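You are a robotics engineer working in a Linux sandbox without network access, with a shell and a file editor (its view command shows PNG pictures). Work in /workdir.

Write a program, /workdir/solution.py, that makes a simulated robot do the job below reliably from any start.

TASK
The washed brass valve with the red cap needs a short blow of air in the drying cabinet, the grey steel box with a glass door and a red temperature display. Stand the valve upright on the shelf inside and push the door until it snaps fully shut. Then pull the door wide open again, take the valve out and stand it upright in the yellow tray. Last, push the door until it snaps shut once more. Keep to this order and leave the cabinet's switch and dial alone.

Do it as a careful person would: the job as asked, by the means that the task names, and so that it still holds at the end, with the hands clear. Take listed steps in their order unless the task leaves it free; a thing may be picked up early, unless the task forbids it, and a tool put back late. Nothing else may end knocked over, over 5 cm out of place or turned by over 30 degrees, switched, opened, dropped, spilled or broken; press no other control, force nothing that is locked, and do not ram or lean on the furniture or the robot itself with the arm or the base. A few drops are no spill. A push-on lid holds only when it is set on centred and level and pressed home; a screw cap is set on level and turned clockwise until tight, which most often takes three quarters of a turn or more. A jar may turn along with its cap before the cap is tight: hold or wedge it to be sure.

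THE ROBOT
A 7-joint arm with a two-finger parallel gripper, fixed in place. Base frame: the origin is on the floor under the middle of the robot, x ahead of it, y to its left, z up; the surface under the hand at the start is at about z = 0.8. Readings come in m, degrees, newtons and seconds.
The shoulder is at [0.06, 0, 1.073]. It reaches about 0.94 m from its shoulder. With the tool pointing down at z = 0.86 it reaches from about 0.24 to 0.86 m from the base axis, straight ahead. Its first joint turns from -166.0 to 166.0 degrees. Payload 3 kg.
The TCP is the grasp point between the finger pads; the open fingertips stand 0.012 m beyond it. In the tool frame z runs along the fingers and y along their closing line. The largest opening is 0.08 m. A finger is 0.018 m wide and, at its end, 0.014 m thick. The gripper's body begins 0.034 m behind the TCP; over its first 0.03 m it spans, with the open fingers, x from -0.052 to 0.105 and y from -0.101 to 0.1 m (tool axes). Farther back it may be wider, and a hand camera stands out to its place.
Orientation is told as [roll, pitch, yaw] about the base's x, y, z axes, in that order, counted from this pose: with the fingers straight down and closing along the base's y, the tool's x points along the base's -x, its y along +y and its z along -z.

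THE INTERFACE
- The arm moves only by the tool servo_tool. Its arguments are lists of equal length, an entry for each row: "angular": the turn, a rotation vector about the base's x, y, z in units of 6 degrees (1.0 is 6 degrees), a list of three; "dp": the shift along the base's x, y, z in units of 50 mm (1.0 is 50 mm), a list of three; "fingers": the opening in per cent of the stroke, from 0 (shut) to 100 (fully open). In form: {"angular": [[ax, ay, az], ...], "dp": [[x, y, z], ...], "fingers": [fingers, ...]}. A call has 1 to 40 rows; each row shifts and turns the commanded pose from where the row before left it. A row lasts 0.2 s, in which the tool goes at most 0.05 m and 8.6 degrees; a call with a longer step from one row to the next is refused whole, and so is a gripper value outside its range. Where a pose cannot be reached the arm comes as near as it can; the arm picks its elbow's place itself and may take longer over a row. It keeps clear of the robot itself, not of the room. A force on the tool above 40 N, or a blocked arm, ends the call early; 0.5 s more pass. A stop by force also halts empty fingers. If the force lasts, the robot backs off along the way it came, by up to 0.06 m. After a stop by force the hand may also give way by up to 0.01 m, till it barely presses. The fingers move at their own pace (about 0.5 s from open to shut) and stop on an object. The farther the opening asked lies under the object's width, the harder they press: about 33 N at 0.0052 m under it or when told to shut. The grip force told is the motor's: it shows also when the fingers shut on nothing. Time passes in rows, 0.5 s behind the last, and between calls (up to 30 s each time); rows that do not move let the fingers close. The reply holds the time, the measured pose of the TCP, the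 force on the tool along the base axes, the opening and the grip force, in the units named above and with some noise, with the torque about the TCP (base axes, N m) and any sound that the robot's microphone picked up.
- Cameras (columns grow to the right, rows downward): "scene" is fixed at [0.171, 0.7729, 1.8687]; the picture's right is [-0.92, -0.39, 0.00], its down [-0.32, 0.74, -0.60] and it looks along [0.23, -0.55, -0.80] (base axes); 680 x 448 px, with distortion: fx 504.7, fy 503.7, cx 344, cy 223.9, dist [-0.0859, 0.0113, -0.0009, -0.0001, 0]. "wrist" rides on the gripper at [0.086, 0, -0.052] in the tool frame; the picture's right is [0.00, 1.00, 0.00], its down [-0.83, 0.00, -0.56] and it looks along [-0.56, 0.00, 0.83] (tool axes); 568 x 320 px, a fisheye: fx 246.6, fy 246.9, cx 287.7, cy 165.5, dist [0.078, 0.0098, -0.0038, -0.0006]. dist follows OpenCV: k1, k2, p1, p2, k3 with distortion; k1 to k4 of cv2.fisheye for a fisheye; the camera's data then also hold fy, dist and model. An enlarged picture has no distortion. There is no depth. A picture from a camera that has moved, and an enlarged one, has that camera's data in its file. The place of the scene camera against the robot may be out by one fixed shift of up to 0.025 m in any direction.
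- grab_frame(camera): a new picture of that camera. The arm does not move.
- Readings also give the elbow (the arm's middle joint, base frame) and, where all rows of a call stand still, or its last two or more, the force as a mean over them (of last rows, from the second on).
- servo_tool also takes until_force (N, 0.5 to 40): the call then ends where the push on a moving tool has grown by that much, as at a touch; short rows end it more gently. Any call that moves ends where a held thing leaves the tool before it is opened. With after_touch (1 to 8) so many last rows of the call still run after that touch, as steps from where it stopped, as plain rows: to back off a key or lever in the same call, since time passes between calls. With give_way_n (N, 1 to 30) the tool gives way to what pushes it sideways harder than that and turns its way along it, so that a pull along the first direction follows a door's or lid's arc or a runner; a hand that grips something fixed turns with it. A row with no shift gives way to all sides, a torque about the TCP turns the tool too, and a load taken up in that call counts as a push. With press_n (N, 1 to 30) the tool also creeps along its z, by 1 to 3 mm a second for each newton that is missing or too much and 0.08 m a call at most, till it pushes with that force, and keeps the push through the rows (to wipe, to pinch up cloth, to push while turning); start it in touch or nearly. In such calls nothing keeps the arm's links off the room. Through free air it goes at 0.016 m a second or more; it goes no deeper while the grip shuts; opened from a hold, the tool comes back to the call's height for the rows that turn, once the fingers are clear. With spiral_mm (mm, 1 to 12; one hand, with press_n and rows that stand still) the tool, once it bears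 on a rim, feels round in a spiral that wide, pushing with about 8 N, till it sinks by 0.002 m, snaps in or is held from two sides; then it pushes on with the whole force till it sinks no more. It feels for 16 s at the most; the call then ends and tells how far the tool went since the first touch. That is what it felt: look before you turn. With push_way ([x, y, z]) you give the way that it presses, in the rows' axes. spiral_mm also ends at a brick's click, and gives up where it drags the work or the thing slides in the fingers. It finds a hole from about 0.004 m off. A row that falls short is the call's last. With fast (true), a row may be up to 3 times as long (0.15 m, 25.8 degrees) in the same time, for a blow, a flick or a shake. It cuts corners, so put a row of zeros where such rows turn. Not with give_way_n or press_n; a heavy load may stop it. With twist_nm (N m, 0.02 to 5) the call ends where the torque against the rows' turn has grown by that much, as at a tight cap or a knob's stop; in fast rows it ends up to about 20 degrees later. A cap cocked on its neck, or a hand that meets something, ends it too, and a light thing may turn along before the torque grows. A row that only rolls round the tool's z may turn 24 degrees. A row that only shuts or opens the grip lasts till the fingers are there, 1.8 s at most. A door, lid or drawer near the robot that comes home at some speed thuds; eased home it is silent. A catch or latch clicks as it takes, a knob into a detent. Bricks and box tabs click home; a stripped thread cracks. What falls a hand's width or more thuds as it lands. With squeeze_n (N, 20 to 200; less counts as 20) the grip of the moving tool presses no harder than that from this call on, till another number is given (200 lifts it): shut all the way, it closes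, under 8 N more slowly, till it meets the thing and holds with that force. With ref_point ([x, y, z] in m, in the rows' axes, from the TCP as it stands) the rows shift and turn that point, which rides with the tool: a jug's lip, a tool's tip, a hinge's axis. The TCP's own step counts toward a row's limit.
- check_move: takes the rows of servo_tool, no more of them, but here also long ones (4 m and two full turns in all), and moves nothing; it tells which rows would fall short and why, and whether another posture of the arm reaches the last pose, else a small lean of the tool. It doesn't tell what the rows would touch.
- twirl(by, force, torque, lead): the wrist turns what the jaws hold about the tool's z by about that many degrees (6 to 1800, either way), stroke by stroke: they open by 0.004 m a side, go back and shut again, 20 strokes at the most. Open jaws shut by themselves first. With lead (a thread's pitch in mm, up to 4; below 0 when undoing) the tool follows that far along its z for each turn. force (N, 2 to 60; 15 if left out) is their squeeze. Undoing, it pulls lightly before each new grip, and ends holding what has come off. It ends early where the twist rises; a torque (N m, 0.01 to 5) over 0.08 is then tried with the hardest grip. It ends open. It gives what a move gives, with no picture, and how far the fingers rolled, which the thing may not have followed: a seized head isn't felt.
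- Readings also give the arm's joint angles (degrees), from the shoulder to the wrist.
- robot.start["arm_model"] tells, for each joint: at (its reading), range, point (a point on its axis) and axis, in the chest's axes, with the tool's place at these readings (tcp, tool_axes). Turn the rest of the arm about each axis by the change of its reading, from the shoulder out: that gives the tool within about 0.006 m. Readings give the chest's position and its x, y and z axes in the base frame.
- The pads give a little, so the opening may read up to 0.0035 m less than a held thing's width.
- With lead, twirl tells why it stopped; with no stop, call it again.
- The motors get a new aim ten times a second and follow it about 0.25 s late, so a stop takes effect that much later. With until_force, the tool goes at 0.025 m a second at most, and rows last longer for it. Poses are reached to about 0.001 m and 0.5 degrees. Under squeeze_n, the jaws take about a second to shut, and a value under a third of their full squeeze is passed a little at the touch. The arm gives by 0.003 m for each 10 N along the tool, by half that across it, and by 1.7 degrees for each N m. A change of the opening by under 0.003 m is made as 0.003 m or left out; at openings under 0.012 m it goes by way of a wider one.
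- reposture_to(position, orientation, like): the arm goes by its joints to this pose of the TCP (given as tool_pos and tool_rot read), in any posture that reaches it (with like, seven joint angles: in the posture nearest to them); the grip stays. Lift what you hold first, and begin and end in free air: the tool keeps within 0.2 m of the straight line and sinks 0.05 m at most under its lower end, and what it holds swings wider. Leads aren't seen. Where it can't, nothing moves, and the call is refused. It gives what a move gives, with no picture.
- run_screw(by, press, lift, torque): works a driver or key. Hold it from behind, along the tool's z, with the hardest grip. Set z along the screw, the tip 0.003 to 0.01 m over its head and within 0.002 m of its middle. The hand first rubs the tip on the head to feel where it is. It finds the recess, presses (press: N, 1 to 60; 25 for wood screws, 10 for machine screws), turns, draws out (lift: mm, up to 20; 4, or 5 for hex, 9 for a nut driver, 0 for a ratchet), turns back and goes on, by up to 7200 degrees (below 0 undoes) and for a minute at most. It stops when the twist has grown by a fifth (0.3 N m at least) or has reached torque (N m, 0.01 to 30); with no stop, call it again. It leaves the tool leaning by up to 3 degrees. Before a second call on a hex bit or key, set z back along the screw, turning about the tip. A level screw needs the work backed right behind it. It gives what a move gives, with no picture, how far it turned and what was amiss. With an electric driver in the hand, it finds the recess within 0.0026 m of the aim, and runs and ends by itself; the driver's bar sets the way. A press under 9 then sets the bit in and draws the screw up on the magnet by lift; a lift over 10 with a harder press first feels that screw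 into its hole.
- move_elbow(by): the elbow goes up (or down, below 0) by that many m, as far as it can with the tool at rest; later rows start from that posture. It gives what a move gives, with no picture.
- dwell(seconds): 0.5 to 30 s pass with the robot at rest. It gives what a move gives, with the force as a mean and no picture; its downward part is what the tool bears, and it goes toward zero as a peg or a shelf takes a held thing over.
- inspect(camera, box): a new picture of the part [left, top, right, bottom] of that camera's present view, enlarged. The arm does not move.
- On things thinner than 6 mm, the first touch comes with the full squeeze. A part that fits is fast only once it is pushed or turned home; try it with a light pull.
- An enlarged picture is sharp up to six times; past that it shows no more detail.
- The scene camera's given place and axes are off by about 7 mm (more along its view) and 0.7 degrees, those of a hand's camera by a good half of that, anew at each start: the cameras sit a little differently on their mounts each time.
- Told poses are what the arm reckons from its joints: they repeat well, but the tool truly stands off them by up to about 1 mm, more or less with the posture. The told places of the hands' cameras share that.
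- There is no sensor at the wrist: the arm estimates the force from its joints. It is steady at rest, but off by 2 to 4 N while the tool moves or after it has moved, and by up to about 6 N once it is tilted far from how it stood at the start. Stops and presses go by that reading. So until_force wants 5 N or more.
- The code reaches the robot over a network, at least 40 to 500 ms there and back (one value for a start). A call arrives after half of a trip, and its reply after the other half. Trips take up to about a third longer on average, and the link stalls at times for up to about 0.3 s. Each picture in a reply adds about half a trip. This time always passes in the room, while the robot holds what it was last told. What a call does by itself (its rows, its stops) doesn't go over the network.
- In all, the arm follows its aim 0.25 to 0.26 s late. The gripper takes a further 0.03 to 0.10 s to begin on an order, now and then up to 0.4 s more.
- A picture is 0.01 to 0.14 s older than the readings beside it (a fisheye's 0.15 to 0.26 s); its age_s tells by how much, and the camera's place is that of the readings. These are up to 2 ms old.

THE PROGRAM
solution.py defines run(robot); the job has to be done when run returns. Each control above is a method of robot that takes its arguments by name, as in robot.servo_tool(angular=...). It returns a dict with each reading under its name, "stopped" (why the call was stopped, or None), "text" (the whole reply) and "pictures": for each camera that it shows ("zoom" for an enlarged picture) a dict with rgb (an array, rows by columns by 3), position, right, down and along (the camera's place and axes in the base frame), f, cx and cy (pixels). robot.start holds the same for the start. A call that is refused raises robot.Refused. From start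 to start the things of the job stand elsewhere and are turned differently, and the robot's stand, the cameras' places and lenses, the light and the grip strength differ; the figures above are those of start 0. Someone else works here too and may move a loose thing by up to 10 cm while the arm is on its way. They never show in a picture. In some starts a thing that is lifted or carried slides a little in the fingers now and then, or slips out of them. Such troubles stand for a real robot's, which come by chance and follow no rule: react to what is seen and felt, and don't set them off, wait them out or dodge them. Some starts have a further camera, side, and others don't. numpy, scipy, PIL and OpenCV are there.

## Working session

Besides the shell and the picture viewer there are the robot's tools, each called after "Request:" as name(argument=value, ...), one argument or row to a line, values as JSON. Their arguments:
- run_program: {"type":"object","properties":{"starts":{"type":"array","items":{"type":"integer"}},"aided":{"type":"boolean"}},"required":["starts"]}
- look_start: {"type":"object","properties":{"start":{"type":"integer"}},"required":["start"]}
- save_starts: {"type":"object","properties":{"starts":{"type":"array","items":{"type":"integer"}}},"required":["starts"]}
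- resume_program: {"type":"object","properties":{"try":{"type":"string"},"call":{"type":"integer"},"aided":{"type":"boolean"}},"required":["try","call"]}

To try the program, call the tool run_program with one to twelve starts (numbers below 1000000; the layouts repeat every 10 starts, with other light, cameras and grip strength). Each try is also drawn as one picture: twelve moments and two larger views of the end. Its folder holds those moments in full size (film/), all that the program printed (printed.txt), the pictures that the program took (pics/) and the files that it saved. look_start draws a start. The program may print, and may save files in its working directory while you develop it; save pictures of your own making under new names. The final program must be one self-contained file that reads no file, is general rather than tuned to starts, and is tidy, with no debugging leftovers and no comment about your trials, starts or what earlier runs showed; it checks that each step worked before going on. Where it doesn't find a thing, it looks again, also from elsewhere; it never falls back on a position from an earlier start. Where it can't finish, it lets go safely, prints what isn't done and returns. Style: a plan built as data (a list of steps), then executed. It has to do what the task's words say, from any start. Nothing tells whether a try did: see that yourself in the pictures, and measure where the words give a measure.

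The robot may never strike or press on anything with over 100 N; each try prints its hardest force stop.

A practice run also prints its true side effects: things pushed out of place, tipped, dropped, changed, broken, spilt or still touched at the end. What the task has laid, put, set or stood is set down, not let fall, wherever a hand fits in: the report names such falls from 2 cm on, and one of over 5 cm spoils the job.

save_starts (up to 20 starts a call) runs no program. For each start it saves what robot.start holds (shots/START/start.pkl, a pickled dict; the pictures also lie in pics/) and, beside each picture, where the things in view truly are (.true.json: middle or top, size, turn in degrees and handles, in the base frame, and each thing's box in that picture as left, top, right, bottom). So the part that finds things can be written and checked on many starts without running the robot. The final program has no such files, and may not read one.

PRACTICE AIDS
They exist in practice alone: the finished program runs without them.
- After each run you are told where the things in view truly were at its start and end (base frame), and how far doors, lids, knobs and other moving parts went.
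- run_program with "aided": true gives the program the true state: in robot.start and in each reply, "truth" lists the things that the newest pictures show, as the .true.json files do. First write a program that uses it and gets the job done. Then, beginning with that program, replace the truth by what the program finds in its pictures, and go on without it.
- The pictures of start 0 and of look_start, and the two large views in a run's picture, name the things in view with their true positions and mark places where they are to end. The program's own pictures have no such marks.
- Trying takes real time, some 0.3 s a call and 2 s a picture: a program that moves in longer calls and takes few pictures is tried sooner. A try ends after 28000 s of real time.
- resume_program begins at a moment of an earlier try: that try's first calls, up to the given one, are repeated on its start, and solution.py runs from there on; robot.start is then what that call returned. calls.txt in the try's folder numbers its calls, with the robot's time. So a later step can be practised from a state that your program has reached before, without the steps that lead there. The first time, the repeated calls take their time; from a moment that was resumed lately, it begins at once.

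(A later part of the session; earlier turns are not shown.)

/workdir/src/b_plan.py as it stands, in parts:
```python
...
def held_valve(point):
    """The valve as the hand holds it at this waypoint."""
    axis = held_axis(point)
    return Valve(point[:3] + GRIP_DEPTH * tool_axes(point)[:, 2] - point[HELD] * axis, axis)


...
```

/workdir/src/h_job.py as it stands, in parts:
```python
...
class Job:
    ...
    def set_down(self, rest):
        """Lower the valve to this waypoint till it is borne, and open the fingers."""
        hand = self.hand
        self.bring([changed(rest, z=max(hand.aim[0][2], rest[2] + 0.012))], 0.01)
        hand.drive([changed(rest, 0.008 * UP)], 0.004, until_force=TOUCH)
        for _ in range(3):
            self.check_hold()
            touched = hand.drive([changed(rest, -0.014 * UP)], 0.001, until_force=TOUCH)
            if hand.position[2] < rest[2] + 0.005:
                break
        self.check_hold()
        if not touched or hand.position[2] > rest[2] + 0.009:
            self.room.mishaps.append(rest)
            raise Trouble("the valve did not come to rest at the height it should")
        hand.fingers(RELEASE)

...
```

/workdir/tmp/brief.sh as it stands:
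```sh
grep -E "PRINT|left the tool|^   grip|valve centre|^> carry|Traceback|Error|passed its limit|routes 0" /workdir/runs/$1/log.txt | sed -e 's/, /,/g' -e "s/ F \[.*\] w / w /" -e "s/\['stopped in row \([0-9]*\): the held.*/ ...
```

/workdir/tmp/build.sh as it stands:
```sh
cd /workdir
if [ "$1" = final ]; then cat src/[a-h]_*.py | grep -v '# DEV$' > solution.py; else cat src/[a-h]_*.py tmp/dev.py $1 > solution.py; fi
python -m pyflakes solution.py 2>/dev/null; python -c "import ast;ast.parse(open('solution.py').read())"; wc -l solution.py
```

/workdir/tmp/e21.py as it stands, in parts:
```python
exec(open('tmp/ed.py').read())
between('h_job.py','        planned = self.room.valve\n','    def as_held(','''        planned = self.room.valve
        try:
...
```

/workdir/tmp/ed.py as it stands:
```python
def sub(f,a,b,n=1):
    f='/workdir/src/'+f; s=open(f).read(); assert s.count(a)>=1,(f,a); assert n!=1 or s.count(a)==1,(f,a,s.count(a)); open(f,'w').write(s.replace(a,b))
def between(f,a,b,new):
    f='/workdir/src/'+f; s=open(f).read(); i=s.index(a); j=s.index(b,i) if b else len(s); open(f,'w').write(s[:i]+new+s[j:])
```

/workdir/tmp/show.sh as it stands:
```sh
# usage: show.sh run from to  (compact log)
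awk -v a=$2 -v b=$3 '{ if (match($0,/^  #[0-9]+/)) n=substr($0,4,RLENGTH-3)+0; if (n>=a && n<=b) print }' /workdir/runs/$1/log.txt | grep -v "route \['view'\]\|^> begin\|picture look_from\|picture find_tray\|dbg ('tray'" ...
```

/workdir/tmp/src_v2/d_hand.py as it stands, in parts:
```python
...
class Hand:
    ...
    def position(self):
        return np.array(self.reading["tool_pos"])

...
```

Request:
resume_program(
  try="009_start109",
  call=221,
  aided=true,
)

```text
start 109: the program ran to its end; ended at 1110 s after 393 calls; force stops 0; side effects: none; picture: runs/012_start109/film.png
truly, at the start (base frame, m): relief valve middle [0.371, 0.306, 0.845], turned -135.0 degrees; drying shelf top [0.74, 0.26, 0.886], turned -90.0 degrees; dryer door middle [0.402, 0.465, 0.98], turned to 100.0 degrees (shut 0.0, open 110.0); stripped parts tray top [0.494, -0.302, 0.804], turned -111.0 degrees; dryer heat dial middle [0.588, 0.014, 1.01], turned to 0.0 degrees (shut 0.0, open 120.0); fan switch middle [0.588, 0.014, 0.9], turned to 90.0 degrees (shut 0.0, open 90.0); setting cap middle [0.371, 0.306, 0.903], turned to 0.0 degrees (shut 0.0, open 180.0); used valve ball middle [0.512, -0.116, 0.826], turned 69.0 degrees; used valve ball middle [0.487, -0.181, 0.826], turned 69.0 degrees; used rack piston middle [0.605, -0.152, 0.837], turned 69.0 degrees
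truly, at the end (base frame, m): relief valve middle [0.496, -0.406, 0.849], turned -162.0 degrees; drying shelf top [0.74, 0.26, 0.886], turned -90.0 degrees; dryer door middle [0.589, 0.258, 0.98], turned to -0.0 degrees (shut 0.0, open 110.0); stripped parts tray top [0.494, -0.302, 0.804], turned -111.0 degrees; setting cap middle [0.496, -0.406, 0.906], turned to 0.0 degrees (shut 0.0, open 180.0); shaft key middle [0.416, -0.422, 0.812], turned -111.0 degrees; valve disc middle [0.447, -0.284, 0.812], turned 69.0 degrees; shaft key middle [0.378, -0.407, 0.812], turned -111.0 degrees; valve disc middle [0.522, -0.313, 0.812], turned 69.0 degrees; stripped parts tray middle [0.494, -0.302, 0.812], turned -111.0 degrees; used valve ball middle [0.487, -0.181, 0.826], turned 69.0 degrees; used rack piston middle [0.578, -0.222, 0.837], turned 69.0 degrees; coil button middle [0.71, -0.31, 0.853], slid to -0.0 (shut 0.0, open 0.004); used valve ball middle [0.512, -0.116, 0.826], turned 69.0 degrees; used rack piston middle [0.605, -0.152, 0.837], turned 69.0 degrees; dryer heat dial middle [0.588, 0.014, 1.01], turned to 0.0 degrees (shut 0.0, open 120.0)
truly, parts that move: dryer door turns from 0 (shut) to 110 (open) degrees: 100 at the start, -0 to 100 on the way, -0 at the end; dryer heat dial turns from 0 (shut) to 120 (open) degrees: 0 at the start, 0 to 0 on the way, 0 at the end; fan switch turns from 0 (shut) to 90 (open) degrees: 90 at the start, 90 to 90 on the way, 90 at the end; setting cap turns from 0 (shut) to 180 (open) degrees: 0 at the start, 0 to 0.4 on the way, 0 at the end; coil button slides from 0 (shut) to 4 (open) mm: -0 at the start, -0 to -0 on the way, -0 at the end; plate switch turns from 0 (shut) to 90 (open) degrees: 0 at the start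, 0 to 0 on the way, 0 at the end; bath start button slides from 0 (shut) to 4 (open) mm: -0 at the start, -0 to -0 on the way, -0 at the end
Looking for the valve again: the hand met something on its way to the valve.
Looking for the valve again: the hand did not get through (stopped in row 35: the force on the tool changed by as much as was asked; the commanded pose now lies on the row's line, as far along as the tool got).
stand the valve on the shelf: the arm refused a posture (it found no way there; nothing moved)
Looking for the valve again: the valve is not in the fingers.
All steps are done.
```

```bash
cd /workdir; sh tmp/brief.sh 012_start109 | head -50
```

```text
   valve lean 90 local [-0.0475 -0.41    0.017 ] way -97
   grip RAKE [-0.0383 -0.3759  0.042 ] h-37 p27 to [-0.0865 -0.3401  0.042 ]
   valve lean 90 local [-0.064  -0.3975  0.017 ] way -95
   grip [-0.0663 -0.4089  0.0194] h-55 p52 slant -38 held 0.071 down [-0.125 -0.24   0.02 ] h-45 p52
PRINT Looking for the valve again: the hand met something on its way to the valve.
   valve lean 90 local [-0.0629 -0.397   0.017 ] way -97
   grip [-0.0596 -0.3574  0.019 ] h-57 p42 slant -48 held 0.020 down [-0.125 -0.24   0.02 ] h-45 p42
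PRINT Looking for the valve again: the hand did not get through (stopped in row 35: the force on the tool changed by as much as was asked; the commanded pose now lies on the row's line,as fa
   valve lean 90 local [-0.0258 -0.4117  0.017 ] way -57
   grip RAKE [-0.0361 -0.3765  0.0404] h18 p38 to [-0.1219 -0.4037  0.0404]
   valve lean 90 local [-0.037  -0.4121  0.017 ] way -57
   grip RAKE [-0.0446 -0.3759  0.0387] h18 p46 to [-0.1016 -0.3946  0.0387]
PRINT stand the valve on the shelf: the arm refused a posture (it found no way there; nothing moved)
   valve lean 90 local [-0.0626 -0.4154  0.017 ] way -30
   grip [-0.0956 -0.3965  0.02  ] h130 p90 slant 180 held 0.020 down [-0.125 -0.18   0.02 ] h-135 p90
   valve lean 90 local [-0.1025 -0.1585  0.017 ] way 46
   grip [-0.093  -0.1485  0.0199] h46 p105 slant 15 held 0.071 down [ 0.09  -0.18   0.157] h-12 p15
  #221 t 803.7 [0.4574,0.3001,0.8459] [0.0,-15.1,-133.8] w 0.0 28.5 [0,25,38,126,-22,52,-172] V [0.443,0.28,0.817] tilt 91 cap [0.478,0.325,0.816]  LEFT row 4
PRINT Looking for the valve again: the valve is not in the fingers.
   valve lean 90 local [-0.131  -0.1473  0.017 ] way 54
   grip [-0.1228 -0.1362  0.0199] h54 p105 slant 15 held 0.071 down [ 0.09  -0.18   0.157] h-12 p15
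   valve lean 0 local [ 0.0839 -0.1812  0.1432] way -0
   grip [ 0.0813 -0.1806  0.1575] h-12 p25 slant 25 held 0.071 down [-0.0889 -0.8401  0.075 ] h-72 p25
PRINT All steps are done.
```

```bash
cd /workdir && grep -n "PRINT" runs/012_start109/log.txt | cut -c1-80; sh tmp/show.sh 012_start109 28 100 200 | grep -v "dbg ('cap\|picture look" | head -110
```

```text
144:PRINT Looking for the valve again: the hand met something on its way to the 
213:PRINT Looking for the valve again: the hand did not get through (stopped in 
304:PRINT stand the valve on the shelf: the arm refused a posture (it found no w
411:PRINT Looking for the valve again: the valve is not in the fingers.
683:PRINT All steps are done.
  #28 t 443.1 [0.3104,0.2568,1.3085] [-0.2,-6.7,-13.9] F[0.8,-2.0,0.6] w 0.0799 0.1 [61,-35,-7,117,-10,95,67] V [0.537,0.042,0.817] tilt 91 cap None 
  #30 t 446.4 [0.3763,0.0653,1.316] [-0.5,-4.8,6.7] F[0.9,-1.8,1.8] w 0.0799 0.0 [39,-43,-15,120,-13,98,19] V [0.537,0.042,0.817] tilt 91 cap None 
  #31 t 448.4 [0.3335,-0.1168,1.3091] [0.1,-7.0,28.8] F[0.3,-1.0,0.1] w 0.0799 0.1 [16,-52,-22,124,-14,99,-31] V [0.537,0.042,0.817] tilt 91 cap None 
  #33 t 453.0 [0.3824,-0.0998,1.1813] [16.2,12.7,10.0] F[-0.3,-1.6,1.0] w 0.0799 0.0 [23,-35,-34,128,-6,99,-12] V [0.537,0.042,0.817] tilt 91 cap [0.532,-0.015,0.816] 
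  #34 t 454.3 [0.3825,-0.1515,1.1644] [34.4,6.3,7.0] F[-0.6,0.5,1.2] w 0.0799 0.0 [5,-25,-36,126,11,99,-31] V [0.537,0.042,0.817] tilt 91 cap [0.532,-0.015,0.816] 
  #35 t 456.1 [0.3573,-0.1355,1.1765] [34.4,42.8,-33.1] F[-1.0,-0.2,-0.1] w 0.0799 0.0 [-24,-18,-18,125,27,113,9] V [0.537,0.042,0.817] tilt 91 cap [0.532,-0.015,0.816] 
  #36 t 457.9 [0.3546,-0.1424,1.194] [-28.7,73.4,-117.7] F[-0.3,1.1,-0.3] w 0.0799 0.0 [-53,-10,0,125,44,128,49] V [0.537,0.042,0.817] tilt 91 cap [0.532,-0.015,0.816] 
  #37 t 460.2 [0.3097,-0.2555,1.2569] [-0.3,80.3,-136.2] F[0.5,1.9,-0.4] w 0.0799 0.0 [-103,-24,18,133,70,125,57] V [0.537,0.042,0.817] tilt 91 cap None 
  #39 t 462.4 [0.4216,-0.2126,1.128] [-11.4,67.1,-132.6] F[0.6,-0.8,0.1] w 0.0799 0.0 [-98,-13,39,132,62,104,51] V [0.537,0.042,0.817] tilt 91 cap [0.532,-0.015,0.816] 
  #40 t 463.8 [0.5017,-0.1071,1.0404] [0.2,56.8,-102.8] F[-0.4,-0.1,1.1] w 0.0799 0.0 [-86,-3,52,132,54,84,45] V [0.537,0.042,0.817] tilt 91 cap [0.532,-0.015,0.816] 
  #42 t 466.6 [0.4171,-0.1104,1.1082] [3.9,17.1,-76.3] F[-0.8,-0.2,0.4] w 0.0799 0.0 [-81,-42,45,138,40,90,24] V [0.537,0.042,0.817] tilt 91 cap [0.532,-0.015,0.816] 
  #43 t 467.9 [0.4803,0.0938,1.0782] [-0.3,7.0,-52.5] F[-0.7,-1.7,0.5] w 0.0799 0.1 [-68,-51,63,133,47,86,26] V [0.537,0.042,0.817] tilt 91 cap [0.532,-0.015,0.816] 
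  #45 t 472.7 [0.3764,-0.0795,1.1739] [-14.9,2.7,-68.8] F[-0.5,-0.7,0.5] w 0.0799 0.1 [-70,-50,42,132,19,98,27] V [0.537,0.042,0.817] tilt 91 cap [0.532,-0.015,0.816] 
  #46 t 474.2 [0.1898,-0.174,1.2564] [-27.9,1.3,-91.3] F[-0.8,-0.6,1.4] w 0.0799 0.0 [-77,-52,24,131,-6,113,24] V [0.537,0.042,0.817] tilt 91 cap None 
  #47 t 475.9 [0.4573,-0.2471,1.2572] [-34.9,-3.2,-24.8] F[0.0,-1.2,1.7] w 0.0799 0.0 [-58,-23,32,117,-23,79,2] V [0.537,0.042,0.817] tilt 91 cap None 
  #48 t 478.6 [0.4539,-0.1078,1.1378] [-32.4,7.1,-35.3] F[0.2,-1.2,0.7] w 0.0799 0.1 [8,-14,-10,123,-25,95,35] V [0.537,0.042,0.817] tilt 91 cap [0.532,-0.015,0.816] 
  #49 t 480.2 [0.4364,-0.0612,1.1533] [-18.2,1.9,-20.0] F[-0.4,-2.2,-0.3] w 0.0799 0.0 [36,-33,-30,133,-30,89,36] V [0.537,0.042,0.817] tilt 91 cap [0.532,-0.015,0.816] 
  #50 t 481.8 [0.4235,0.0254,1.0915] [-0.1,4.5,0.3] F[-0.6,-2.3,1.7] w 0.0799 0.1 [64,-50,-49,143,-34,82,35] V [0.537,0.042,0.817] tilt 91 cap [0.532,-0.015,0.816] 
   valve centre [0.5367 0.0422 0.8172] cap [ 0.5302 -0.0154  0.8172] lean 90 local [-0.0475 -0.41    0.017 ] way -97
> valve_routes shelf
   routes 1527 2.9s
  #52 t 487.1 [0.4662,0.1003,1.0069] [-32.8,26.4,83.9] F[1.1,-0.8,0.2] w 0.0799 0.2 [67,-29,-41,155,-75,59,-15] V [0.537,0.042,0.817] tilt 91 cap [0.532,-0.015,0.816] 
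  #53 t 488.6 [0.516,0.0859,0.9603] [0.5,63.1,144.0] F[0.5,0.3,-1.1] w 0.0799 0.0 [73,-8,-48,153,-101,57,-38] V [0.537,0.042,0.817] tilt 91 cap [0.532,-0.015,0.816] 
  #54 t 490.3 [0.516,0.0849,0.9605] [0.1,63.0,143.6] F[0.9,0.2,-0.8] w 0.0 27.2 [73,-8,-48,153,-101,57,-38] V [0.537,0.042,0.817] tilt 91 cap [0.532,-0.015,0.816] 
   route ['view','ready','touch','rake','off'] score 3.63 gap 0.013 jr 21 [  73.   -8.  -49.  153. -101.   57.  -38.]
   grip RAKE [-0.0383 -0.3759  0.042 ] h-37 p27 to [-0.0865 -0.3401  0.042 ]
> rake
  #55 picture rake/follow_valve V [0.537,0.042,0.817] tilt 91 cap [0.532,-0.015,0.816] [99.9]
      dbg ('there',0.29,1.0)
  #56 t 496.0 [0.545,0.0626,0.8616] [0.1,63.0,143.7] F[1.5,0.6,1.1] w 0.0 27.8 [67,21,-47,144,-108,40,-16] V [0.537,0.042,0.817] tilt 91 cap [0.532,-0.015,0.816] 
  #57 t 500.4 [0.545,0.0628,0.8481] [0.2,63.1,143.7] F[1.7,-0.7,1.6] w 0.0 27.5 [66,24,-46,143,-109,40,-14] V [0.537,0.042,0.817] tilt 91 cap [0.532,-0.015,0.816] ['stopped in row 19: the force on the
  #58 t 501.4 [0.5454,0.0631,0.848] [0.0,63.2,143.5] F[2.1,-1.5,7.1] w 0.0 27.0 [66,24,-45,143,-109,40,-13] V [0.537,0.042,0.817] tilt 90 cap [0.532,-0.015,0.817] 
  #59 t 505.3 [0.4982,0.0966,0.8475] [-0.7,63.1,142.8] F[3.8,-2.7,7.0] w 0.0 27.2 [71,19,-43,149,-102,46,-15] V [0.521,0.055,0.817] tilt 90 cap [0.517,-0.002,0.817] 
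  #60 t 506.8 [0.4963,0.0975,0.8809] [-0.4,62.7,143.2] F[1.3,-0.2,-1.8] w 0.0 26.4 [72,10,-44,151,-102,49,-22] V [0.521,0.055,0.817] tilt 91 cap [0.518,-0.002,0.816] 
> let_go
  #61 t 509.5 [0.4607,0.1245,0.9034] [-0.4,62.7,143.2] F[0.8,-0.5,-0.6] w 0.0 26.6 [76,1,-41,156,-95,57,-26] V [0.521,0.055,0.817] tilt 91 cap [0.518,-0.002,0.816] 
> find_valve
  #62 t 511.2 [0.4288,0.1766,0.9806] [-40.9,40.0,85.5] F[1.6,-1.1,-1.1] w 0.0 26.6 [79,-15,-34,154,-74,68,-6] V [0.521,0.055,0.817] tilt 91 cap [0.518,-0.002,0.816] 
  #63 t 513.2 [0.447,0.0295,1.0791] [0.1,6.2,52.5] F[-0.3,-1.6,0.4] w 0.0 27.6 [80,-57,-58,139,-46,90,-7] V [0.521,0.055,0.817] tilt 91 cap [0.518,-0.002,0.816] 
  #64 t 514.8 [0.4471,0.03,1.0794] [0.2,6.4,52.5] F[-0.1,-1.8,1.0] w 0.0799 0.1 [80,-57,-58,139,-46,90,-7] V [0.521,0.055,0.817] tilt 91 cap [0.518,-0.002,0.816] 
  #66 t 517.3 [0.4345,0.0924,1.1209] [-0.5,1.7,0.5] F[-0.3,-2.0,-0.8] w 0.0799 0.1 [58,-38,-37,139,-22,76,33] V [0.521,0.055,0.817] tilt 91 cap [0.518,-0.002,0.816] 
  #67 t 519.2 [0.4468,0.1635,1.079] [-0.1,6.4,-52.3] F[-0.2,-2.3,0.9] w 0.0799 0.1 [42,-23,-20,140,-1,64,77] V [0.521,0.055,0.817] tilt 91 cap [0.518,-0.002,0.816] 
  #69 t 521.5 [0.3908,0.0968,1.0932] [0.0,3.2,0.3] F[1.5,-1.3,0.3] w 0.0799 0.0 [74,-55,-46,146,-34,83,49] V [0.521,0.055,0.817] tilt 91 cap [0.518,-0.002,0.816] 
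   valve centre [0.5199 0.0548 0.8172] cap [ 0.5145 -0.0029  0.8172] lean 90 local [-0.064  -0.3975  0.017 ] way -95
> valve_routes shelf
   routes 40 1.4s
  #71 t 525.1 [0.4418,0.1286,1.1246] [-21.1,-7.8,43.8] F[1.1,-3.1,0.6] w 0.0799 0.0 [58,-41,-28,147,-42,65,9] V [0.521,0.055,0.817] tilt 91 cap [0.518,-0.002,0.816] 
  #72 t 526.9 [0.4695,0.1925,1.0991] [-34.0,16.2,90.5] F[0.3,-0.1,-0.7] w 0.0799 0.1 [44,-27,-10,148,-51,47,-30] V [0.521,0.055,0.817] tilt 91 cap [0.518,-0.002,0.816] 
  #73 t 528.4 [0.502,0.0509,0.9306] [0.0,37.9,124.8] F[1.3,-1.3,1.5] w 0.0799 0.1 [25,-5,-11,150,-66,40,-56] V [0.521,0.055,0.817] tilt 91 cap [0.518,-0.002,0.816] 
   route carry score 3.17 gap 0.005 jr 23 [ 24.  -5. -10. 150. -66.  40. -56.]
   grip [-0.0663 -0.4089  0.0194] h-55 p52 slant -38 held 0.071 down [-0.125 -0.24   0.02 ] h-45 p52
> reach_valve
  #74 picture reach_valve/follow_valve V [0.521,0.055,0.817] tilt 91 cap [0.518,-0.002,0.816] [99.9]
      dbg ('there',1.0,0.98)
  #75 t 532.5 [0.5022,0.0507,0.8512] [-0.1,37.9,124.6] F[-0.1,-0.7,0.6] w 0.0799 0.1 [24,9,-11,147,-78,34,-41] V [0.521,0.055,0.817] tilt 91 cap [0.518,-0.002,0.816] 
  #76 picture reach_valve/follow_valve V [0.521,0.055,0.817] tilt 91 cap [0.518,-0.002,0.816] [99.9]
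      dbg ('there',1.0,0.92)
  #77 t 534.0 [0.5046,0.0496,0.8495] [-0.4,37.9,124.5] F[-1.8,0.5,6.0] w 0.0799 0.1 [24,10,-11,147,-79,34,-40] V [0.522,0.056,0.817] tilt 90 cap [0.517,-0.002,0.817] ['stopped in row 3: the force on t
PRINT Looking for the valve again: the hand met something on its way to the valve.
> let_go
  #78 t 536.7 [0.4858,0.0747,0.888] [-0.1,37.9,124.6] F[0.7,-1.1,-0.3] w 0.0799 0.0 [26,1,-8,150,-70,38,-46] V [0.522,0.056,0.817] tilt 91 cap [0.517,-0.002,0.816] 
  #79 t 539.3 [0.4362,0.0747,0.8881] [-0.2,37.9,124.6] F[1.2,1.0,0.4] w 0.0799 0.1 [27,-5,-7,158,-70,40,-43] V [0.522,0.056,0.817] tilt 91 cap [0.517,-0.002,0.816] 
> find_valve
  #80 t 541.6 [0.384,0.0883,1.0067] [0.9,27.3,68.9] F[0.3,-0.5,1.1] w 0.0799 0.0 [37,-21,-12,148,-22,75,-32] V [0.522,0.056,0.817] tilt 91 cap [0.517,-0.002,0.816] 
  #81 t 543.0 [0.4671,-0.0273,1.0797] [0.0,6.3,52.5] F[-0.6,-0.3,0.8] w 0.0799 0.0 [24,-25,-24,140,-16,68,-43] V [0.522,0.056,0.817] tilt 91 cap [0.517,-0.002,0.816] 
  #83 t 545.7 [0.4716,0.0405,1.0785] [0.1,3.5,0.1] F[0.8,-1.8,0.4] w 0.0799 0.0 [26,-23,-19,139,-7,66,12] V [0.522,0.056,0.817] tilt 91 cap [0.517,-0.002,0.816] 
  #84 t 548.0 [0.467,0.1068,1.0797] [0.1,6.2,-52.3] F[-0.9,-2.4,0.5] w 0.0799 0.0 [30,-22,-16,139,0,64,67] V [0.522,0.056,0.817] tilt 91 cap [0.517,-0.002,0.816] 
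  #86 t 550.0 [0.4245,0.0689,1.1247] [0.4,2.0,-26.1] F[-0.3,-1.4,0.9] w 0.0799 0.2 [51,-40,-34,141,-20,76,55] V [0.522,0.056,0.817] tilt 91 cap [0.517,-0.002,0.816] 
  #87 t 551.3 [0.4112,0.0399,1.0933] [-0.2,3.4,0.2] F[-0.4,-0.8,1.8] w 0.0799 0.2 [68,-56,-49,144,-37,84,41] V [0.522,0.056,0.817] tilt 91 cap [0.517,-0.002,0.816] 
   valve centre [0.5213 0.0552 0.8172] cap [ 0.5145 -0.0024  0.8172] lean 90 local [-0.0629 -0.397   0.017 ] way -97
> valve_routes shelf
   routes 11 1.2s
  #89 t 554.9 [0.4222,0.1298,1.0667] [-33.8,3.2,34.7] F[1.7,-1.6,-0.7] w 0.0799 0.1 [53,-28,-17,148,-45,71,22] V [0.522,0.056,0.817] tilt 91 cap [0.517,-0.002,0.816] 
  #90 t 557.3 [0.5067,0.1074,0.9263] [0.1,48.2,123.3] F[0.6,0.2,1.3] w 0.0799 0.0 [26,2,1,144,-68,53,-44] V [0.522,0.056,0.817] tilt 91 cap [0.517,-0.002,0.816] 
   route carry score 3.13 gap 0.007 jr 26 [ 20.   2.   7. 145. -68.  53. -44.]
   grip [-0.0596 -0.3574  0.019 ] h-57 p42 slant -48 held 0.020 down [-0.125 -0.24   0.02 ] h-45 p42
> reach_valve
  #91 picture reach_valve/follow_valve V [0.522,0.056,0.817] tilt 91 cap [0.517,-0.002,0.816] [99.9]
      dbg ('there',1.0,0.97)
  #92 t 561.6 [0.5068,0.1072,0.8458] [-0.1,47.7,123.1] F[0.4,0.3,1.2] w 0.0799 0.0 [19,15,6,142,-77,50,-32] V [0.522,0.056,0.817] tilt 91 cap [0.517,-0.002,0.816] 
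  #93 picture reach_valve/follow_valve V [0.522,0.056,0.817] tilt 91 cap [0.517,-0.002,0.816] [99.9]
      dbg ('there',1.0,0.93)
  #94 t 564.1 [0.5228,0.0826,0.8195] [-0.1,47.7,123.1] F[0.4,-0.6,1.4] w 0.0799 0.1 [18,19,4,139,-83,48,-29] V [0.522,0.056,0.817] tilt 91 cap [0.517,-0.002,0.816] 
   valve centre [0.5213 0.0552 0.8172] cap [ 0.5145 -0.0024  0.8172] lean 90 local [-0.0629 -0.397   0.017 ] way -97
> carry
  #95 t 565.7 [0.5226,0.0821,0.8194] [-0.1,47.7,123.0] F[0.4,-0.6,1.7] w 0.0342 37.8 [18,19,4,139,-83,48,-29] V [0.544,0.049,0.817] tilt 91 cap [0.576,0.001,0.816] 
  #96 picture stand_valve/carry V [0.544,0.049,0.817] tilt 91 cap [0.576,0.001,0.816] [99.9]
      dbg ('held',22.5,-0.0057,0.7)
  #97 t 567.2 [0.5228,0.0818,0.832] [-0.1,47.4,123.0] F[-0.3,0.0,-4.9] w 0.0342 37.8 [17,17,4,140,-81,48,-31] V [0.544,0.049,0.829] tilt 91 cap [0.576,0.001,0.828] 
  #98 picture carry/watch_load V [0.544,0.049,0.829] tilt 91 cap [0.576,0.001,0.828] [99.9]
      dbg ('held',18.7,-0.007,0.9)
      dbg ('strays',0,584)
  #99 t 569.6 [0.4566,0.1201,0.843] [-0.1,47.8,123.2] F[0.7,0.8,-3.8] w 0.0335 38.1 [22,11,9,148,-75,52,-28] V [0.485,0.077,0.817] tilt 91 cap [0.518,0.03,0.816] 
  #100 picture carry/watch_load V [0.485,0.077,0.817] tilt 91 cap [0.518,0.03,0.816] [99.9]
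      dbg ('held',54.8,0.0329,0.8)
      dbg ('strays',0,122)
```

```bash
cd /workdir && sh tmp/show.sh 012_start109 100 112 210 | grep -v "dbg ('cap\|picture look" | head -40; sed -n 296,312p runs/012_start109/log.txt | cut -c1-200
```

```text
  #100 picture carry/watch_load V [0.485,0.077,0.817] tilt 91 cap [0.518,0.03,0.816] [99.9]
      dbg ('held',54.8,0.0329,0.8)
      dbg ('strays',0,122)
  #101 t 571.4 [0.4573,0.1992,0.8427] [0.2,47.9,135.1] F[2.0,-1.6,-0.9] w 0.0335 37.9 [26,14,13,143,-77,53,-30] V [0.494,0.163,0.817] tilt 91 cap [0.535,0.123,0.816] 
  #102 picture carry/watch_load V [0.494,0.163,0.817] tilt 91 cap [0.535,0.123,0.816] [99.9]
      dbg ('held',20.3,-0.0102,0.8)
      dbg ('strays',0,64)
  #103 t 572.7 [0.4568,0.2,0.8426] [0.1,47.9,135.0] F[3.0,-1.3,0.1] w 0.0335 37.9 [27,14,13,143,-77,53,-30] V [0.494,0.163,0.817] tilt 91 cap [0.535,0.123,0.816] 
  #104 picture carry/watch_load V [0.494,0.163,0.817] tilt 91 cap [0.535,0.123,0.816] [99.9]
      dbg ('held',17.5,-0.0122,0.8)
      dbg ('strays',0,60)
  #105 t 573.9 [0.4567,0.2,0.8426] [0.1,47.9,135.0] F[3.1,-1.4,0.0] w 0.0335 37.8 [27,14,13,143,-77,53,-30] V [0.494,0.163,0.817] tilt 91 cap [0.535,0.123,0.816] 
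  #106 picture carry/watch_load V [0.494,0.163,0.817] tilt 91 cap [0.535,0.123,0.816] [99.9]
      dbg ('held',18.7,-0.011,0.8)
      dbg ('strays',0,60)
> righted
   hold [-48.     0.02] planned [-48.     0.02] left lean 90
  #107 t 575.0 [0.4567,0.2,0.8426] [0.1,47.9,135.0] F[2.5,-1.1,0.3] w 0.0335 38.2 [27,14,13,143,-77,52,-30] V [0.494,0.163,0.817] tilt 91 cap [0.535,0.123,0.816] 
  #108 t 576.2 [0.4564,0.2004,0.8426] [0.1,47.9,135.0] F[3.6,-0.4,2.0] w 0.0335 37.1 [27,14,13,143,-77,53,-30] V [0.493,0.164,0.817] tilt 91 cap [0.535,0.124,0.816] ['stopped in row 2: the force on the tool cha
  #109 t 577.7 [0.4563,0.2005,0.8424] [0.1,47.9,135.0] F[2.7,-0.5,2.2] w 0.0335 37.9 [27,14,13,143,-77,53,-30] V [0.493,0.164,0.817] tilt 90 cap [0.534,0.124,0.817] ['stopped in row 5: the force on the tool cha
  #110 t 579.2 [0.4563,0.2004,0.8424] [0.1,47.9,135.0] F[1.7,-0.8,1.6] w 0.0335 37.9 [27,14,13,143,-77,52,-30] V [0.493,0.164,0.817] tilt 90 cap [0.534,0.124,0.817] ['stopped in row 4: the force on the tool cha
  #111 t 580.7 [0.4563,0.2004,0.8424] [0.0,47.9,135.0] F[1.4,-0.9,1.3] w 0.0335 37.8 [27,14,13,143,-77,52,-30] V [0.493,0.164,0.817] tilt 90 cap [0.534,0.124,0.817] ['stopped in row 4: the force on the tool cha
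  #112 t 588.7 [0.5226,0.0831,0.8369] [-0.4,48.1,123.0] F[-0.4,0.9,2.4] w 0.0338 37.9 [17,17,4,140,-82,48,-31] V [0.55,0.041,0.817] tilt 90 cap [0.581,-0.007,0.817] ['stopped in row 35: the force on the tool ch
PRINT Looking for the valve again: the hand did not get through (stopped in row 35: the force on the tool changed by as much as was asked; the commanded pose now lies on the row's line,as far along as the tool 
> let_go
  #161 t 705.8 [0.5375, 0.0639, 0.8489] [0.0, 44.0, -161.9] F [0.1, -0.7, 1.3] w 0.0 29.0 [92, -70, -109, 146, -141, 36, -110] V [0.539, 0.04, 0.817] tilt 91 cap [0.572, -0.007, 0.816] ['stopped in ro
  #162 t 706.9 [0.5375, 0.0638, 0.8489] [-0.1, 44.1, -161.9] F [0.3, 0.5, 6.0] w 0.0 29.4 [92, -70, -109, 146, -141, 36, -110] V [0.539, 0.04, 0.817] tilt 90 cap [0.572, -0.007, 0.816] 
  #163 t 710.8 [0.4806, 0.0444, 0.8489] [0.1, 44.2, -161.8] F [1.6, 0.4, 9.1] w 0.0 29.3 [81, -68, -109, 155, -146, 34, -109] V [0.507, 0.033, 0.817] tilt 90 cap [0.556, 0.004, 0.817] 
  #164 t 712.2 [0.4807, 0.0445, 0.882] [0.0, 44.0, -161.8] F [1.7, 0.2, -0.7] w 0.0 29.8 [78, -64, -103, 157, -139, 32, -111] V [0.507, 0.033, 0.817] tilt 91 cap [0.557, 0.004, 0.816] 
> let_go
  #165 t 714.9 [0.4473, 0.0337, 0.9176] [0.0, 44.0, -161.9] F [1.5, 1.0, -1.4] w 0.0 29.6 [66, -58, -94, 164, -132, 26, -113] V [0.507, 0.033, 0.817] tilt 91 cap [0.557, 0.004, 0.816] 
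> find_valve
> begin
PRINT stand the valve on the shelf: the arm refused a posture (it found no way there; nothing moved)
> let_go
  #166 t 718.7 [0.4143, 0.0227, 0.9538] [0.0, 44.0, -161.8] F [0.6, 1.4, -0.3] w 0.0 30.0 [47, -39, -72, 166, -134, 7, -98] V [0.507, 0.033, 0.817] tilt 91 cap [0.557, 0.004, 0.816] 
> stand_valve shelf
> find_valve
> begin
  #167 t 721.1 [0.4976, -0.207, 1.0801] [-37.8, 30.8, 80.4] F [1.0, -0.1, -0.2] w 0.0 29.7 [36, -45, -58, 151, -96, 46, -48] V [0.507, 0.033, 0.817] tilt 91 cap [0.557, 0.004, 0.816] 
  #168 t 723.0 [0.4292, -0.0223, 1.0787] [-0.1, 6.1, 52.5] F [-0.6, -0.3, 0.6] w 0.0 29.6 [72, -63, -56, 142, -49, 93, -12] V [0.507, 0.033, 0.817] tilt 91 cap [0.557, 0.004, 0.816] 
  #169 t 724.7 [0.4293, -0.0224, 1.0787] [-0.1, 6.1, 52.5] F [-0.6, -0.3, 0.5] w 0.0799 0.0 [72, -63, -56, 142, -49, 93, -12] V [0.507, 0.033, 0.817] tilt 91 cap [0.557, 0.004, 0.816] 
```

```bash
cd /workdir && cat > tmp/e22.py <<'EOF'
exec(open('tmp/ed.py').read())
sub('h_job.py','''        if not touched or hand.position[2] > rest[2] + 0.009:
''','''        to_stand = held_valve(rest).lean < 45
        if not touched or to_stand and hand.position[2] > rest[2] + 0.009:
''')
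EOF
python tmp/e22.py && sh tmp/build.sh
```

```text
2019 solution.py
```

Request:
run_program(
  starts=[112,116,117,114,115,121],
  aided=true,
)

```text
start 112: the program ran to its end; ended at 291 s after 175 calls; force stops 0; side effects: none; picture: runs/013_start112/film.png
truly, at the start (base frame, m): relief valve middle [0.383, 0.363, 0.845], turned -142.0 degrees; drying shelf top [0.622, 0.636, 0.886], turned -45.0 degrees; dryer door middle [0.238, 0.543, 0.98], turned to 100.0 degrees (shut 0.0, open 110.0); stripped parts tray top [0.82, 0.033, 0.804], turned 150.0 degrees; setting cap middle [0.383, 0.363, 0.903], turned to 0.0 degrees (shut 0.0, open 180.0); dryer heat dial middle [0.688, 0.355, 1.01], turned to 0.0 degrees (shut 0.0, open 120.0)
truly, at the end (base frame, m): relief valve middle [0.701, 0.045, 0.849], turned 170.0 degrees; dryer door middle [0.517, 0.528, 0.98], turned to -0.0 degrees (shut 0.0, open 110.0); stripped parts tray top [0.82, 0.033, 0.804], turned 150.0 degrees; setting cap middle [0.701, 0.045, 0.906], turned to 0.0 degrees (shut 0.0, open 180.0); shaft key middle [0.713, 0.129, 0.812], turned 150.0 degrees; shaft key middle [0.733, 0.163, 0.812], turned 150.0 degrees; dryer heat dial middle [0.688, 0.355, 1.01], turned to 0.0 degrees (shut 0.0, open 120.0); valve disc middle [0.805, 0.007, 0.812], turned -30.0 degrees; stripped parts tray middle [0.82, 0.033, 0.812], turned 150.0 degrees; valve disc middle [0.844, 0.077, 0.812], turned -30.0 degrees; fan switch middle [0.688, 0.355, 0.9], turned to 90.0 degrees (shut 0.0, open 90.0); used rack piston middle [0.886, -0.062, 0.837], turned -30.0 degrees; used valve ball middle [0.94, 0.022, 0.826], turned -30.0 degrees
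truly, parts that move: dryer door turns from 0 (shut) to 110 (open) degrees: 100 at the start, -0 to 100 on the way, -0 at the end; setting cap turns from 0 (shut) to 180 (open) degrees: 0 at the start, 0 to 0 on the way, 0 at the end; dryer heat dial turns from 0 (shut) to 120 (open) degrees: 0 at the start, 0 to 0 on the way, 0 at the end; fan switch turns from 0 (shut) to 90 (open) degrees: 90 at the start, 90 to 90 on the way, 90 at the end; bath start button slides from 0 (shut) to 4 (open) mm: -0 at the start, -0 to -0 on the way, -0 at the end; coil button slides from 0 (shut) to 4 (open) mm: -0 at the start, -0 to -0 on the way, -0 at the end
All steps are done.

start 116: the program ran to its end; ended at 720 s after 387 calls; force stops 0; side effects: none; picture: runs/013_start116/film.png
truly, at the start (base frame, m): relief valve middle [0.512, 0.226, 0.845], turned 24.0 degrees; drying shelf top [0.693, 0.566, 0.886], turned -45.0 degrees; dryer door middle [0.309, 0.472, 0.98], turned to 100.0 degrees (shut 0.0, open 110.0); stripped parts tray top [0.92, -0.074, 0.804], turned 137.0 degrees; setting cap middle [0.512, 0.226, 0.903], turned to 0.0 degrees (shut 0.0, open 180.0)
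truly, at the end (base frame, m): relief valve middle [0.84, -0.056, 0.849], turned 129.0 degrees; drying shelf top [0.693, 0.566, 0.886], turned -45.0 degrees; dryer door middle [0.588, 0.458, 0.98], turned to -0.0 degrees (shut 0.0, open 110.0); stripped parts tray top [0.92, -0.074, 0.804], turned 137.0 degrees; setting cap middle [0.84, -0.056, 0.906], turned to 27.9 degrees (shut 0.0, open 180.0); shaft key middle [0.837, 0.043, 0.812], turned 137.0 degrees; valve disc middle [0.9, -0.096, 0.812], turned -43.0 degrees; shaft key middle [0.865, 0.072, 0.812], turned 137.0 degrees; stripped parts tray middle [0.92, -0.074, 0.812], turned 137.0 degrees; valve disc middle [0.954, -0.038, 0.812], turned -43.0 degrees; dryer heat dial middle [0.759, 0.284, 1.01], turned to 0.0 degrees (shut 0.0, open 120.0); used rack piston middle [0.963, -0.182, 0.837], turned -43.0 degrees; used valve ball middle [1.035, -0.112, 0.826], turned -43.0 degrees; fan switch middle [0.759, 0.284, 0.9], turned to 90.0 degrees (shut 0.0, open 90.0); used rack piston middle [1.018, -0.233, 0.837], turned -43.0 degrees; used valve ball middle [1.086, -0.16, 0.826], turned -43.0 degrees
truly, parts that move: dryer door turns from 0 (shut) to 110 (open) degrees: 100 at the start, -0 to 100.6 on the way, -0 at the end; setting cap turns from 0 (shut) to 180 (open) degrees: 0 at the start, 0 to 27.9 on the way, 27.9 at the end; dryer heat dial turns from 0 (shut) to 120 (open) degrees: 0 at the start, 0 to 0 on the way, 0 at the end; fan switch turns from 0 (shut) to 90 (open) degrees: 90 at the start, 90 to 90 on the way, 90 at the end; coil button slides from 0 (shut) to 4 (open) mm: -0 at the start, -0 to -0 on the way, -0 at the end; bath start button slides from 0 (shut) to 4 (open) mm: -0 at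 the start, -0 to -0 on the way, -0 at the end; bath lid turns from 0 (shut) to 95 (open) degrees: -0 at the start, -0 to -0 on the way, -0 at the end
Looking for the valve again: the valve is not in the fingers.
Looking for the valve again: the valve is not in the fingers.
Looking for the valve again: the valve is not in the fingers.
All steps are done.

start 117: the program ran to its end; ended at 325 s after 176 calls; force stops 0; side effects: none; picture: runs/013_start117/film.png
truly, at the start (base frame, m): relief valve middle [0.302, 0.497, 0.845], turned 129.0 degrees; drying shelf top [0.622, 0.636, 0.886], turned -45.0 degrees; dryer door middle [0.238, 0.543, 0.98], turned to 100.0 degrees (shut 0.0, open 110.0); stripped parts tray top [0.779, 0.094, 0.804], turned 141.0 degrees; setting cap middle [0.302, 0.497, 0.903], turned to 0.0 degrees (shut 0.0, open 180.0); shop rag middle [0.1, 0.741, 0.801], its own corners [[0.244, 0.756, 0.801], [0.096, 0.88, 0.806], [-0.032, 0.732, 0.801], [0.116, 0.607, 0.801]], 100% lying open
truly, at the end (base frame, m): relief valve middle [0.687, 0.118, 0.849], turned -16.0 degrees; drying shelf top [0.622, 0.636, 0.886], turned -45.0 degrees; dryer door middle [0.517, 0.528, 0.98], turned to -0.0 degrees (shut 0.0, open 110.0); stripped parts tray top [0.779, 0.094, 0.804], turned 141.0 degrees; setting cap middle [0.687, 0.118, 0.906], turned to 0.0 degrees (shut 0.0, open 180.0); dryer heat dial middle [0.688, 0.355, 1.01], turned to 0.0 degrees (shut 0.0, open 120.0); shaft key middle [0.688, 0.205, 0.812], turned 141.0 degrees; valve disc middle [0.76, 0.071, 0.812], turned -39.0 degrees; fan switch middle [0.688, 0.355, 0.9], turned to 90.0 degrees (shut 0.0, open 90.0); shaft key middle [0.713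, 0.236, 0.812], turned 141.0 degrees; stripped parts tray middle [0.779, 0.094, 0.812], turned 141.0 degrees; valve disc middle [0.81, 0.133, 0.812], turned -39.0 degrees; used rack piston middle [0.829, -0.011, 0.837], turned -39.0 degrees; used valve ball middle [0.896, 0.064, 0.826], turned -39.0 degrees; used rack piston middle [0.888, -0.057, 0.837], turned -39.0 degrees; used valve ball middle [0.95, 0.021, 0.826], turned -39.0 degrees
truly, parts that move: dryer door turns from 0 (shut) to 110 (open) degrees: 100 at the start, -0 to 100.5 on the way, -0 at the end; setting cap turns from 0 (shut) to 180 (open) degrees: 0 at the start, 0 to 0 on the way, 0 at the end; dryer heat dial turns from 0 (shut) to 120 (open) degrees: 0 at the start, 0 to 0 on the way, 0 at the end; fan switch turns from 0 (shut) to 90 (open) degrees: 90 at the start, 90 to 90 on the way, 90 at the end; coil button slides from 0 (shut) to 4 (open) mm: -0 at the start, -0 to -0 on the way, -0 at the end; bath start button slides from 0 (shut) to 4 (open) mm: -0 at the start, -0 to -0 on the way, -0 at the end
All steps are done.

start 114: the program ran to its end; ended at 384 s after 191 calls; force stops 0; side effects: none; picture: runs/013_start114/film.png
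truly, at the start (base frame, m): relief valve middle [0.578, -0.013, 0.845], turned -167.0 degrees; drying shelf top [0.813, -0.234, 0.886], turned -135.0 degrees; dryer door middle [0.72, 0.15, 0.98], turned to 100.0 degrees (shut 0.0, open 110.0); stripped parts tray top [0.19, -0.407, 0.804], turned 39.0 degrees; setting cap middle [0.578, -0.013, 0.903], turned to 0.0 degrees (shut 0.0, open 180.0)
truly, at the end (base frame, m): relief valve middle [0.224, -0.328, 0.849], turned 129.0 degrees; drying shelf top [0.813, -0.234, 0.886], turned -135.0 degrees; dryer door middle [0.705, -0.129, 0.98], turned to -0.0 degrees (shut 0.0, open 110.0); stripped parts tray top [0.19, -0.407, 0.804], turned 39.0 degrees; setting cap middle [0.224, -0.328, 0.906], turned to 0.0 degrees (shut 0.0, open 180.0); valve disc middle [0.171, -0.383, 0.812], turned -141.0 degrees; shaft key middle [0.317, -0.341, 0.812], turned 39.0 degrees; stripped parts tray middle [0.19, -0.407, 0.812], turned 39.0 degrees; valve disc middle [0.222, -0.445, 0.812], turned -141.0 degrees; shaft key middle [0.343, -0.372, 0.812], turned 39.0 degrees; used rack piston middle [0.077, -0.434, 0.837], turned -141.0 degrees; dryer heat dial middle [0.531, -0.3, 1.01], turned to 0.0 degrees (shut 0.0, open 120.0); used valve ball middle [0.137, -0.515, 0.826], turned -141.0 degrees; fan switch middle [0.531, -0.3, 0.9], turned to 90.0 degrees (shut 0.0, open 90.0); used rack piston middle [0.019, -0.482, 0.837], turned -141.0 degrees; used valve ball middle [0.082, -0.559, 0.826], turned -141.0 degrees
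truly, parts that move: dryer door turns from 0 (shut) to 110 (open) degrees: 100 at the start, -0 to 100 on the way, -0 at the end; setting cap turns from 0 (shut) to 180 (open) degrees: 0 at the start, 0 to 0 on the way, 0 at the end; dryer heat dial turns from 0 (shut) to 120 (open) degrees: 0 at the start, 0 to 0 on the way, 0 at the end; fan switch turns from 0 (shut) to 90 (open) degrees: 90 at the start, 90 to 90 on the way, 90 at the end; coil button slides from 0 (shut) to 4 (open) mm: -0 at the start, -0 to -0 on the way, -0 at the end; bath start button slides from 0 (shut) to 4 (open) mm: -0 at the start, -0 to -0 on the way, -0 at the end
All steps are done.

start 115: the program ran to its end; ended at 529 s after 253 calls; force stops 0; side effects: none; picture: runs/013_start115/film.png
truly, at the start (base frame, m): relief valve middle [0.467, 0.111, 0.845], turned 132.0 degrees; dryer door middle [0.402, 0.465, 0.98], turned to 100.0 degrees (shut 0.0, open 110.0); stripped parts tray top [0.495, -0.398, 0.804], turned -55.0 degrees; dryer heat dial middle [0.588, 0.014, 1.01], turned to 0.0 degrees (shut 0.0, open 120.0); fan switch middle [0.588, 0.014, 0.9], turned to 90.0 degrees (shut 0.0, open 90.0); setting cap middle [0.467, 0.111, 0.903], turned to 0.0 degrees (shut 0.0, open 180.0); used rack piston middle [0.432, -0.222, 0.837], turned 125.0 degrees; used rack piston middle [0.475, -0.283, 0.837], turned 125.0 degrees; coil button middle [0.711, -0.31, 0.853], slid to -0.0 (shut 0.0, open 0.004); used valve ball middle [0.35, -0.28, 0.826], turned 125.0 degrees
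truly, at the end (base frame, m): relief valve middle [0.621, -0.526, 0.849], turned 30.0 degrees; drying shelf top [0.74, 0.26, 0.886], turned -90.0 degrees; dryer door middle [0.589, 0.258, 0.98], turned to -0.0 degrees (shut 0.0, open 110.0); stripped parts tray top [0.495, -0.398, 0.804], turned -55.0 degrees; setting cap middle [0.621, -0.526, 0.906], turned to 0.1 degrees (shut 0.0, open 180.0); shaft key middle [0.551, -0.529, 0.812], turned -55.0 degrees; shaft key middle [0.519, -0.553, 0.812], turned -55.0 degrees; valve disc middle [0.52, -0.381, 0.812], turned 125.0 degrees; valve disc middle [0.454, -0.427, 0.812], turned 125.0 degrees; stripped parts tray middle [0.495, -0.398, 0.812], turned -55.0 degrees; coil button middle [0.711, -0.31, 0.853], slid to -0.0 (shut 0.0, open 0.004); used rack piston middle [0.475, -0.283, 0.837], turned 125.0 degrees; used valve ball middle [0.391, -0.337, 0.826], turned 125.0 degrees; plate switch middle [0.578, -0.77, 0.872], turned to 0.0 degrees (shut 0.0, open 90.0); used valve ball middle [0.35, -0.28, 0.826], turned 125.0 degrees; used rack piston middle [0.432, -0.222, 0.837], turned 125.0 degrees
truly, parts that move: dryer door turns from 0 (shut) to 110 (open) degrees: 100 at the start, 0 to 100 on the way, -0 at the end; dryer heat dial turns from 0 (shut) to 120 (open) degrees: 0 at the start, 0 to 0 on the way, 0 at the end; fan switch turns from 0 (shut) to 90 (open) degrees: 90 at the start, 90 to 90 on the way, 90 at the end; setting cap turns from 0 (shut) to 180 (open) degrees: 0 at the start, 0 to 0.6 on the way, 0.1 at the end; coil button slides from 0 (shut) to 4 (open) mm: -0 at the start, -0 to -0 on the way, -0 at the end; plate switch turns from 0 (shut) to 90 (open) degrees: 0 at the start,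 0 to 0 on the way, 0 at the end; bath start button slides from 0 (shut) to 4 (open) mm: -0 at the start, -0 to -0 on the way, -0 at the end; slurry button slides from 0 (shut) to 4 (open) mm: -0 at the start, -0 to -0 on the way, -0 at the end
Looking for the valve again: the valve is not in the fingers.
stand the valve in the tray: the arm finds no clear way
All steps are done.

start 121: the program ran to its end; ended at 287 s after 169 calls; force stops 0; side effects: none; picture: runs/013_start121/film.png
truly, at the start (base frame, m): relief valve middle [0.507, -0.067, 0.845], turned -131.0 degrees; drying shelf top [0.778, -0.269, 0.886], turned -135.0 degrees; dryer door middle [0.684, 0.115, 0.98], turned to 100.0 degrees (shut 0.0, open 110.0); stripped parts tray top [0.289, -0.39, 0.804], turned -135.0 degrees
truly, at the end (base frame, m): relief valve middle [0.242, -0.499, 0.849], turned -145.0 degrees; drying shelf top [0.778, -0.269, 0.886], turned -135.0 degrees; dryer door middle [0.67, -0.164, 0.98], turned to -0.0 degrees (shut 0.0, open 110.0); stripped parts tray top [0.289, -0.39, 0.804], turned -135.0 degrees; setting cap middle [0.242, -0.499, 0.906], turned to 0.0 degrees (shut 0.0, open 180.0); shaft key middle [0.169, -0.467, 0.812], turned -135.0 degrees; shaft key middle [0.141, -0.439, 0.812], turned -135.0 degrees; valve disc middle [0.254, -0.354, 0.812], turned 45.0 degrees; valve disc middle [0.31, -0.411, 0.812], turned 45.0 degrees; dryer heat dial middle [0.496, -0.335, 1.01], turned to 0.0 degrees (shut 0.0, open 120.0); stripped parts tray middle [0.289, -0.39, 0.812], turned -135.0 degrees; used valve ball middle [0.332, -0.277, 0.826], turned 45.0 degrees; used rack piston middle [0.399, -0.351, 0.837], turned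 45.0 degrees; coil button middle [0.354, -0.651, 0.853], slid to -0.0 (shut 0.0, open 0.004); fan switch middle [0.496, -0.335, 0.9], turned to 90.0 degrees (shut 0.0, open 90.0); used valve ball middle [0.381, -0.227, 0.826], turned 45.0 degrees
truly, parts that move: dryer door turns from 0 (shut) to 110 (open) degrees: 100 at the start, -0 to 100 on the way, -0 at the end; setting cap turns from 0 (shut) to 180 (open) degrees: 0 at the start, 0 to 0 on the way, 0 at the end; dryer heat dial turns from 0 (shut) to 120 (open) degrees: 0 at the start, 0 to 0 on the way, 0 at the end; fan switch turns from 0 (shut) to 90 (open) degrees: 90 at the start, 90 to 90 on the way, 90 at the end; coil button slides from 0 (shut) to 4 (open) mm: -0 at the start, -0 to -0 on the way, -0 at the end; bath start button slides from 0 (shut) to 4 (open) mm: -0 at the start, -0 to -0 on the way, -0 at the end
All steps are done.
```

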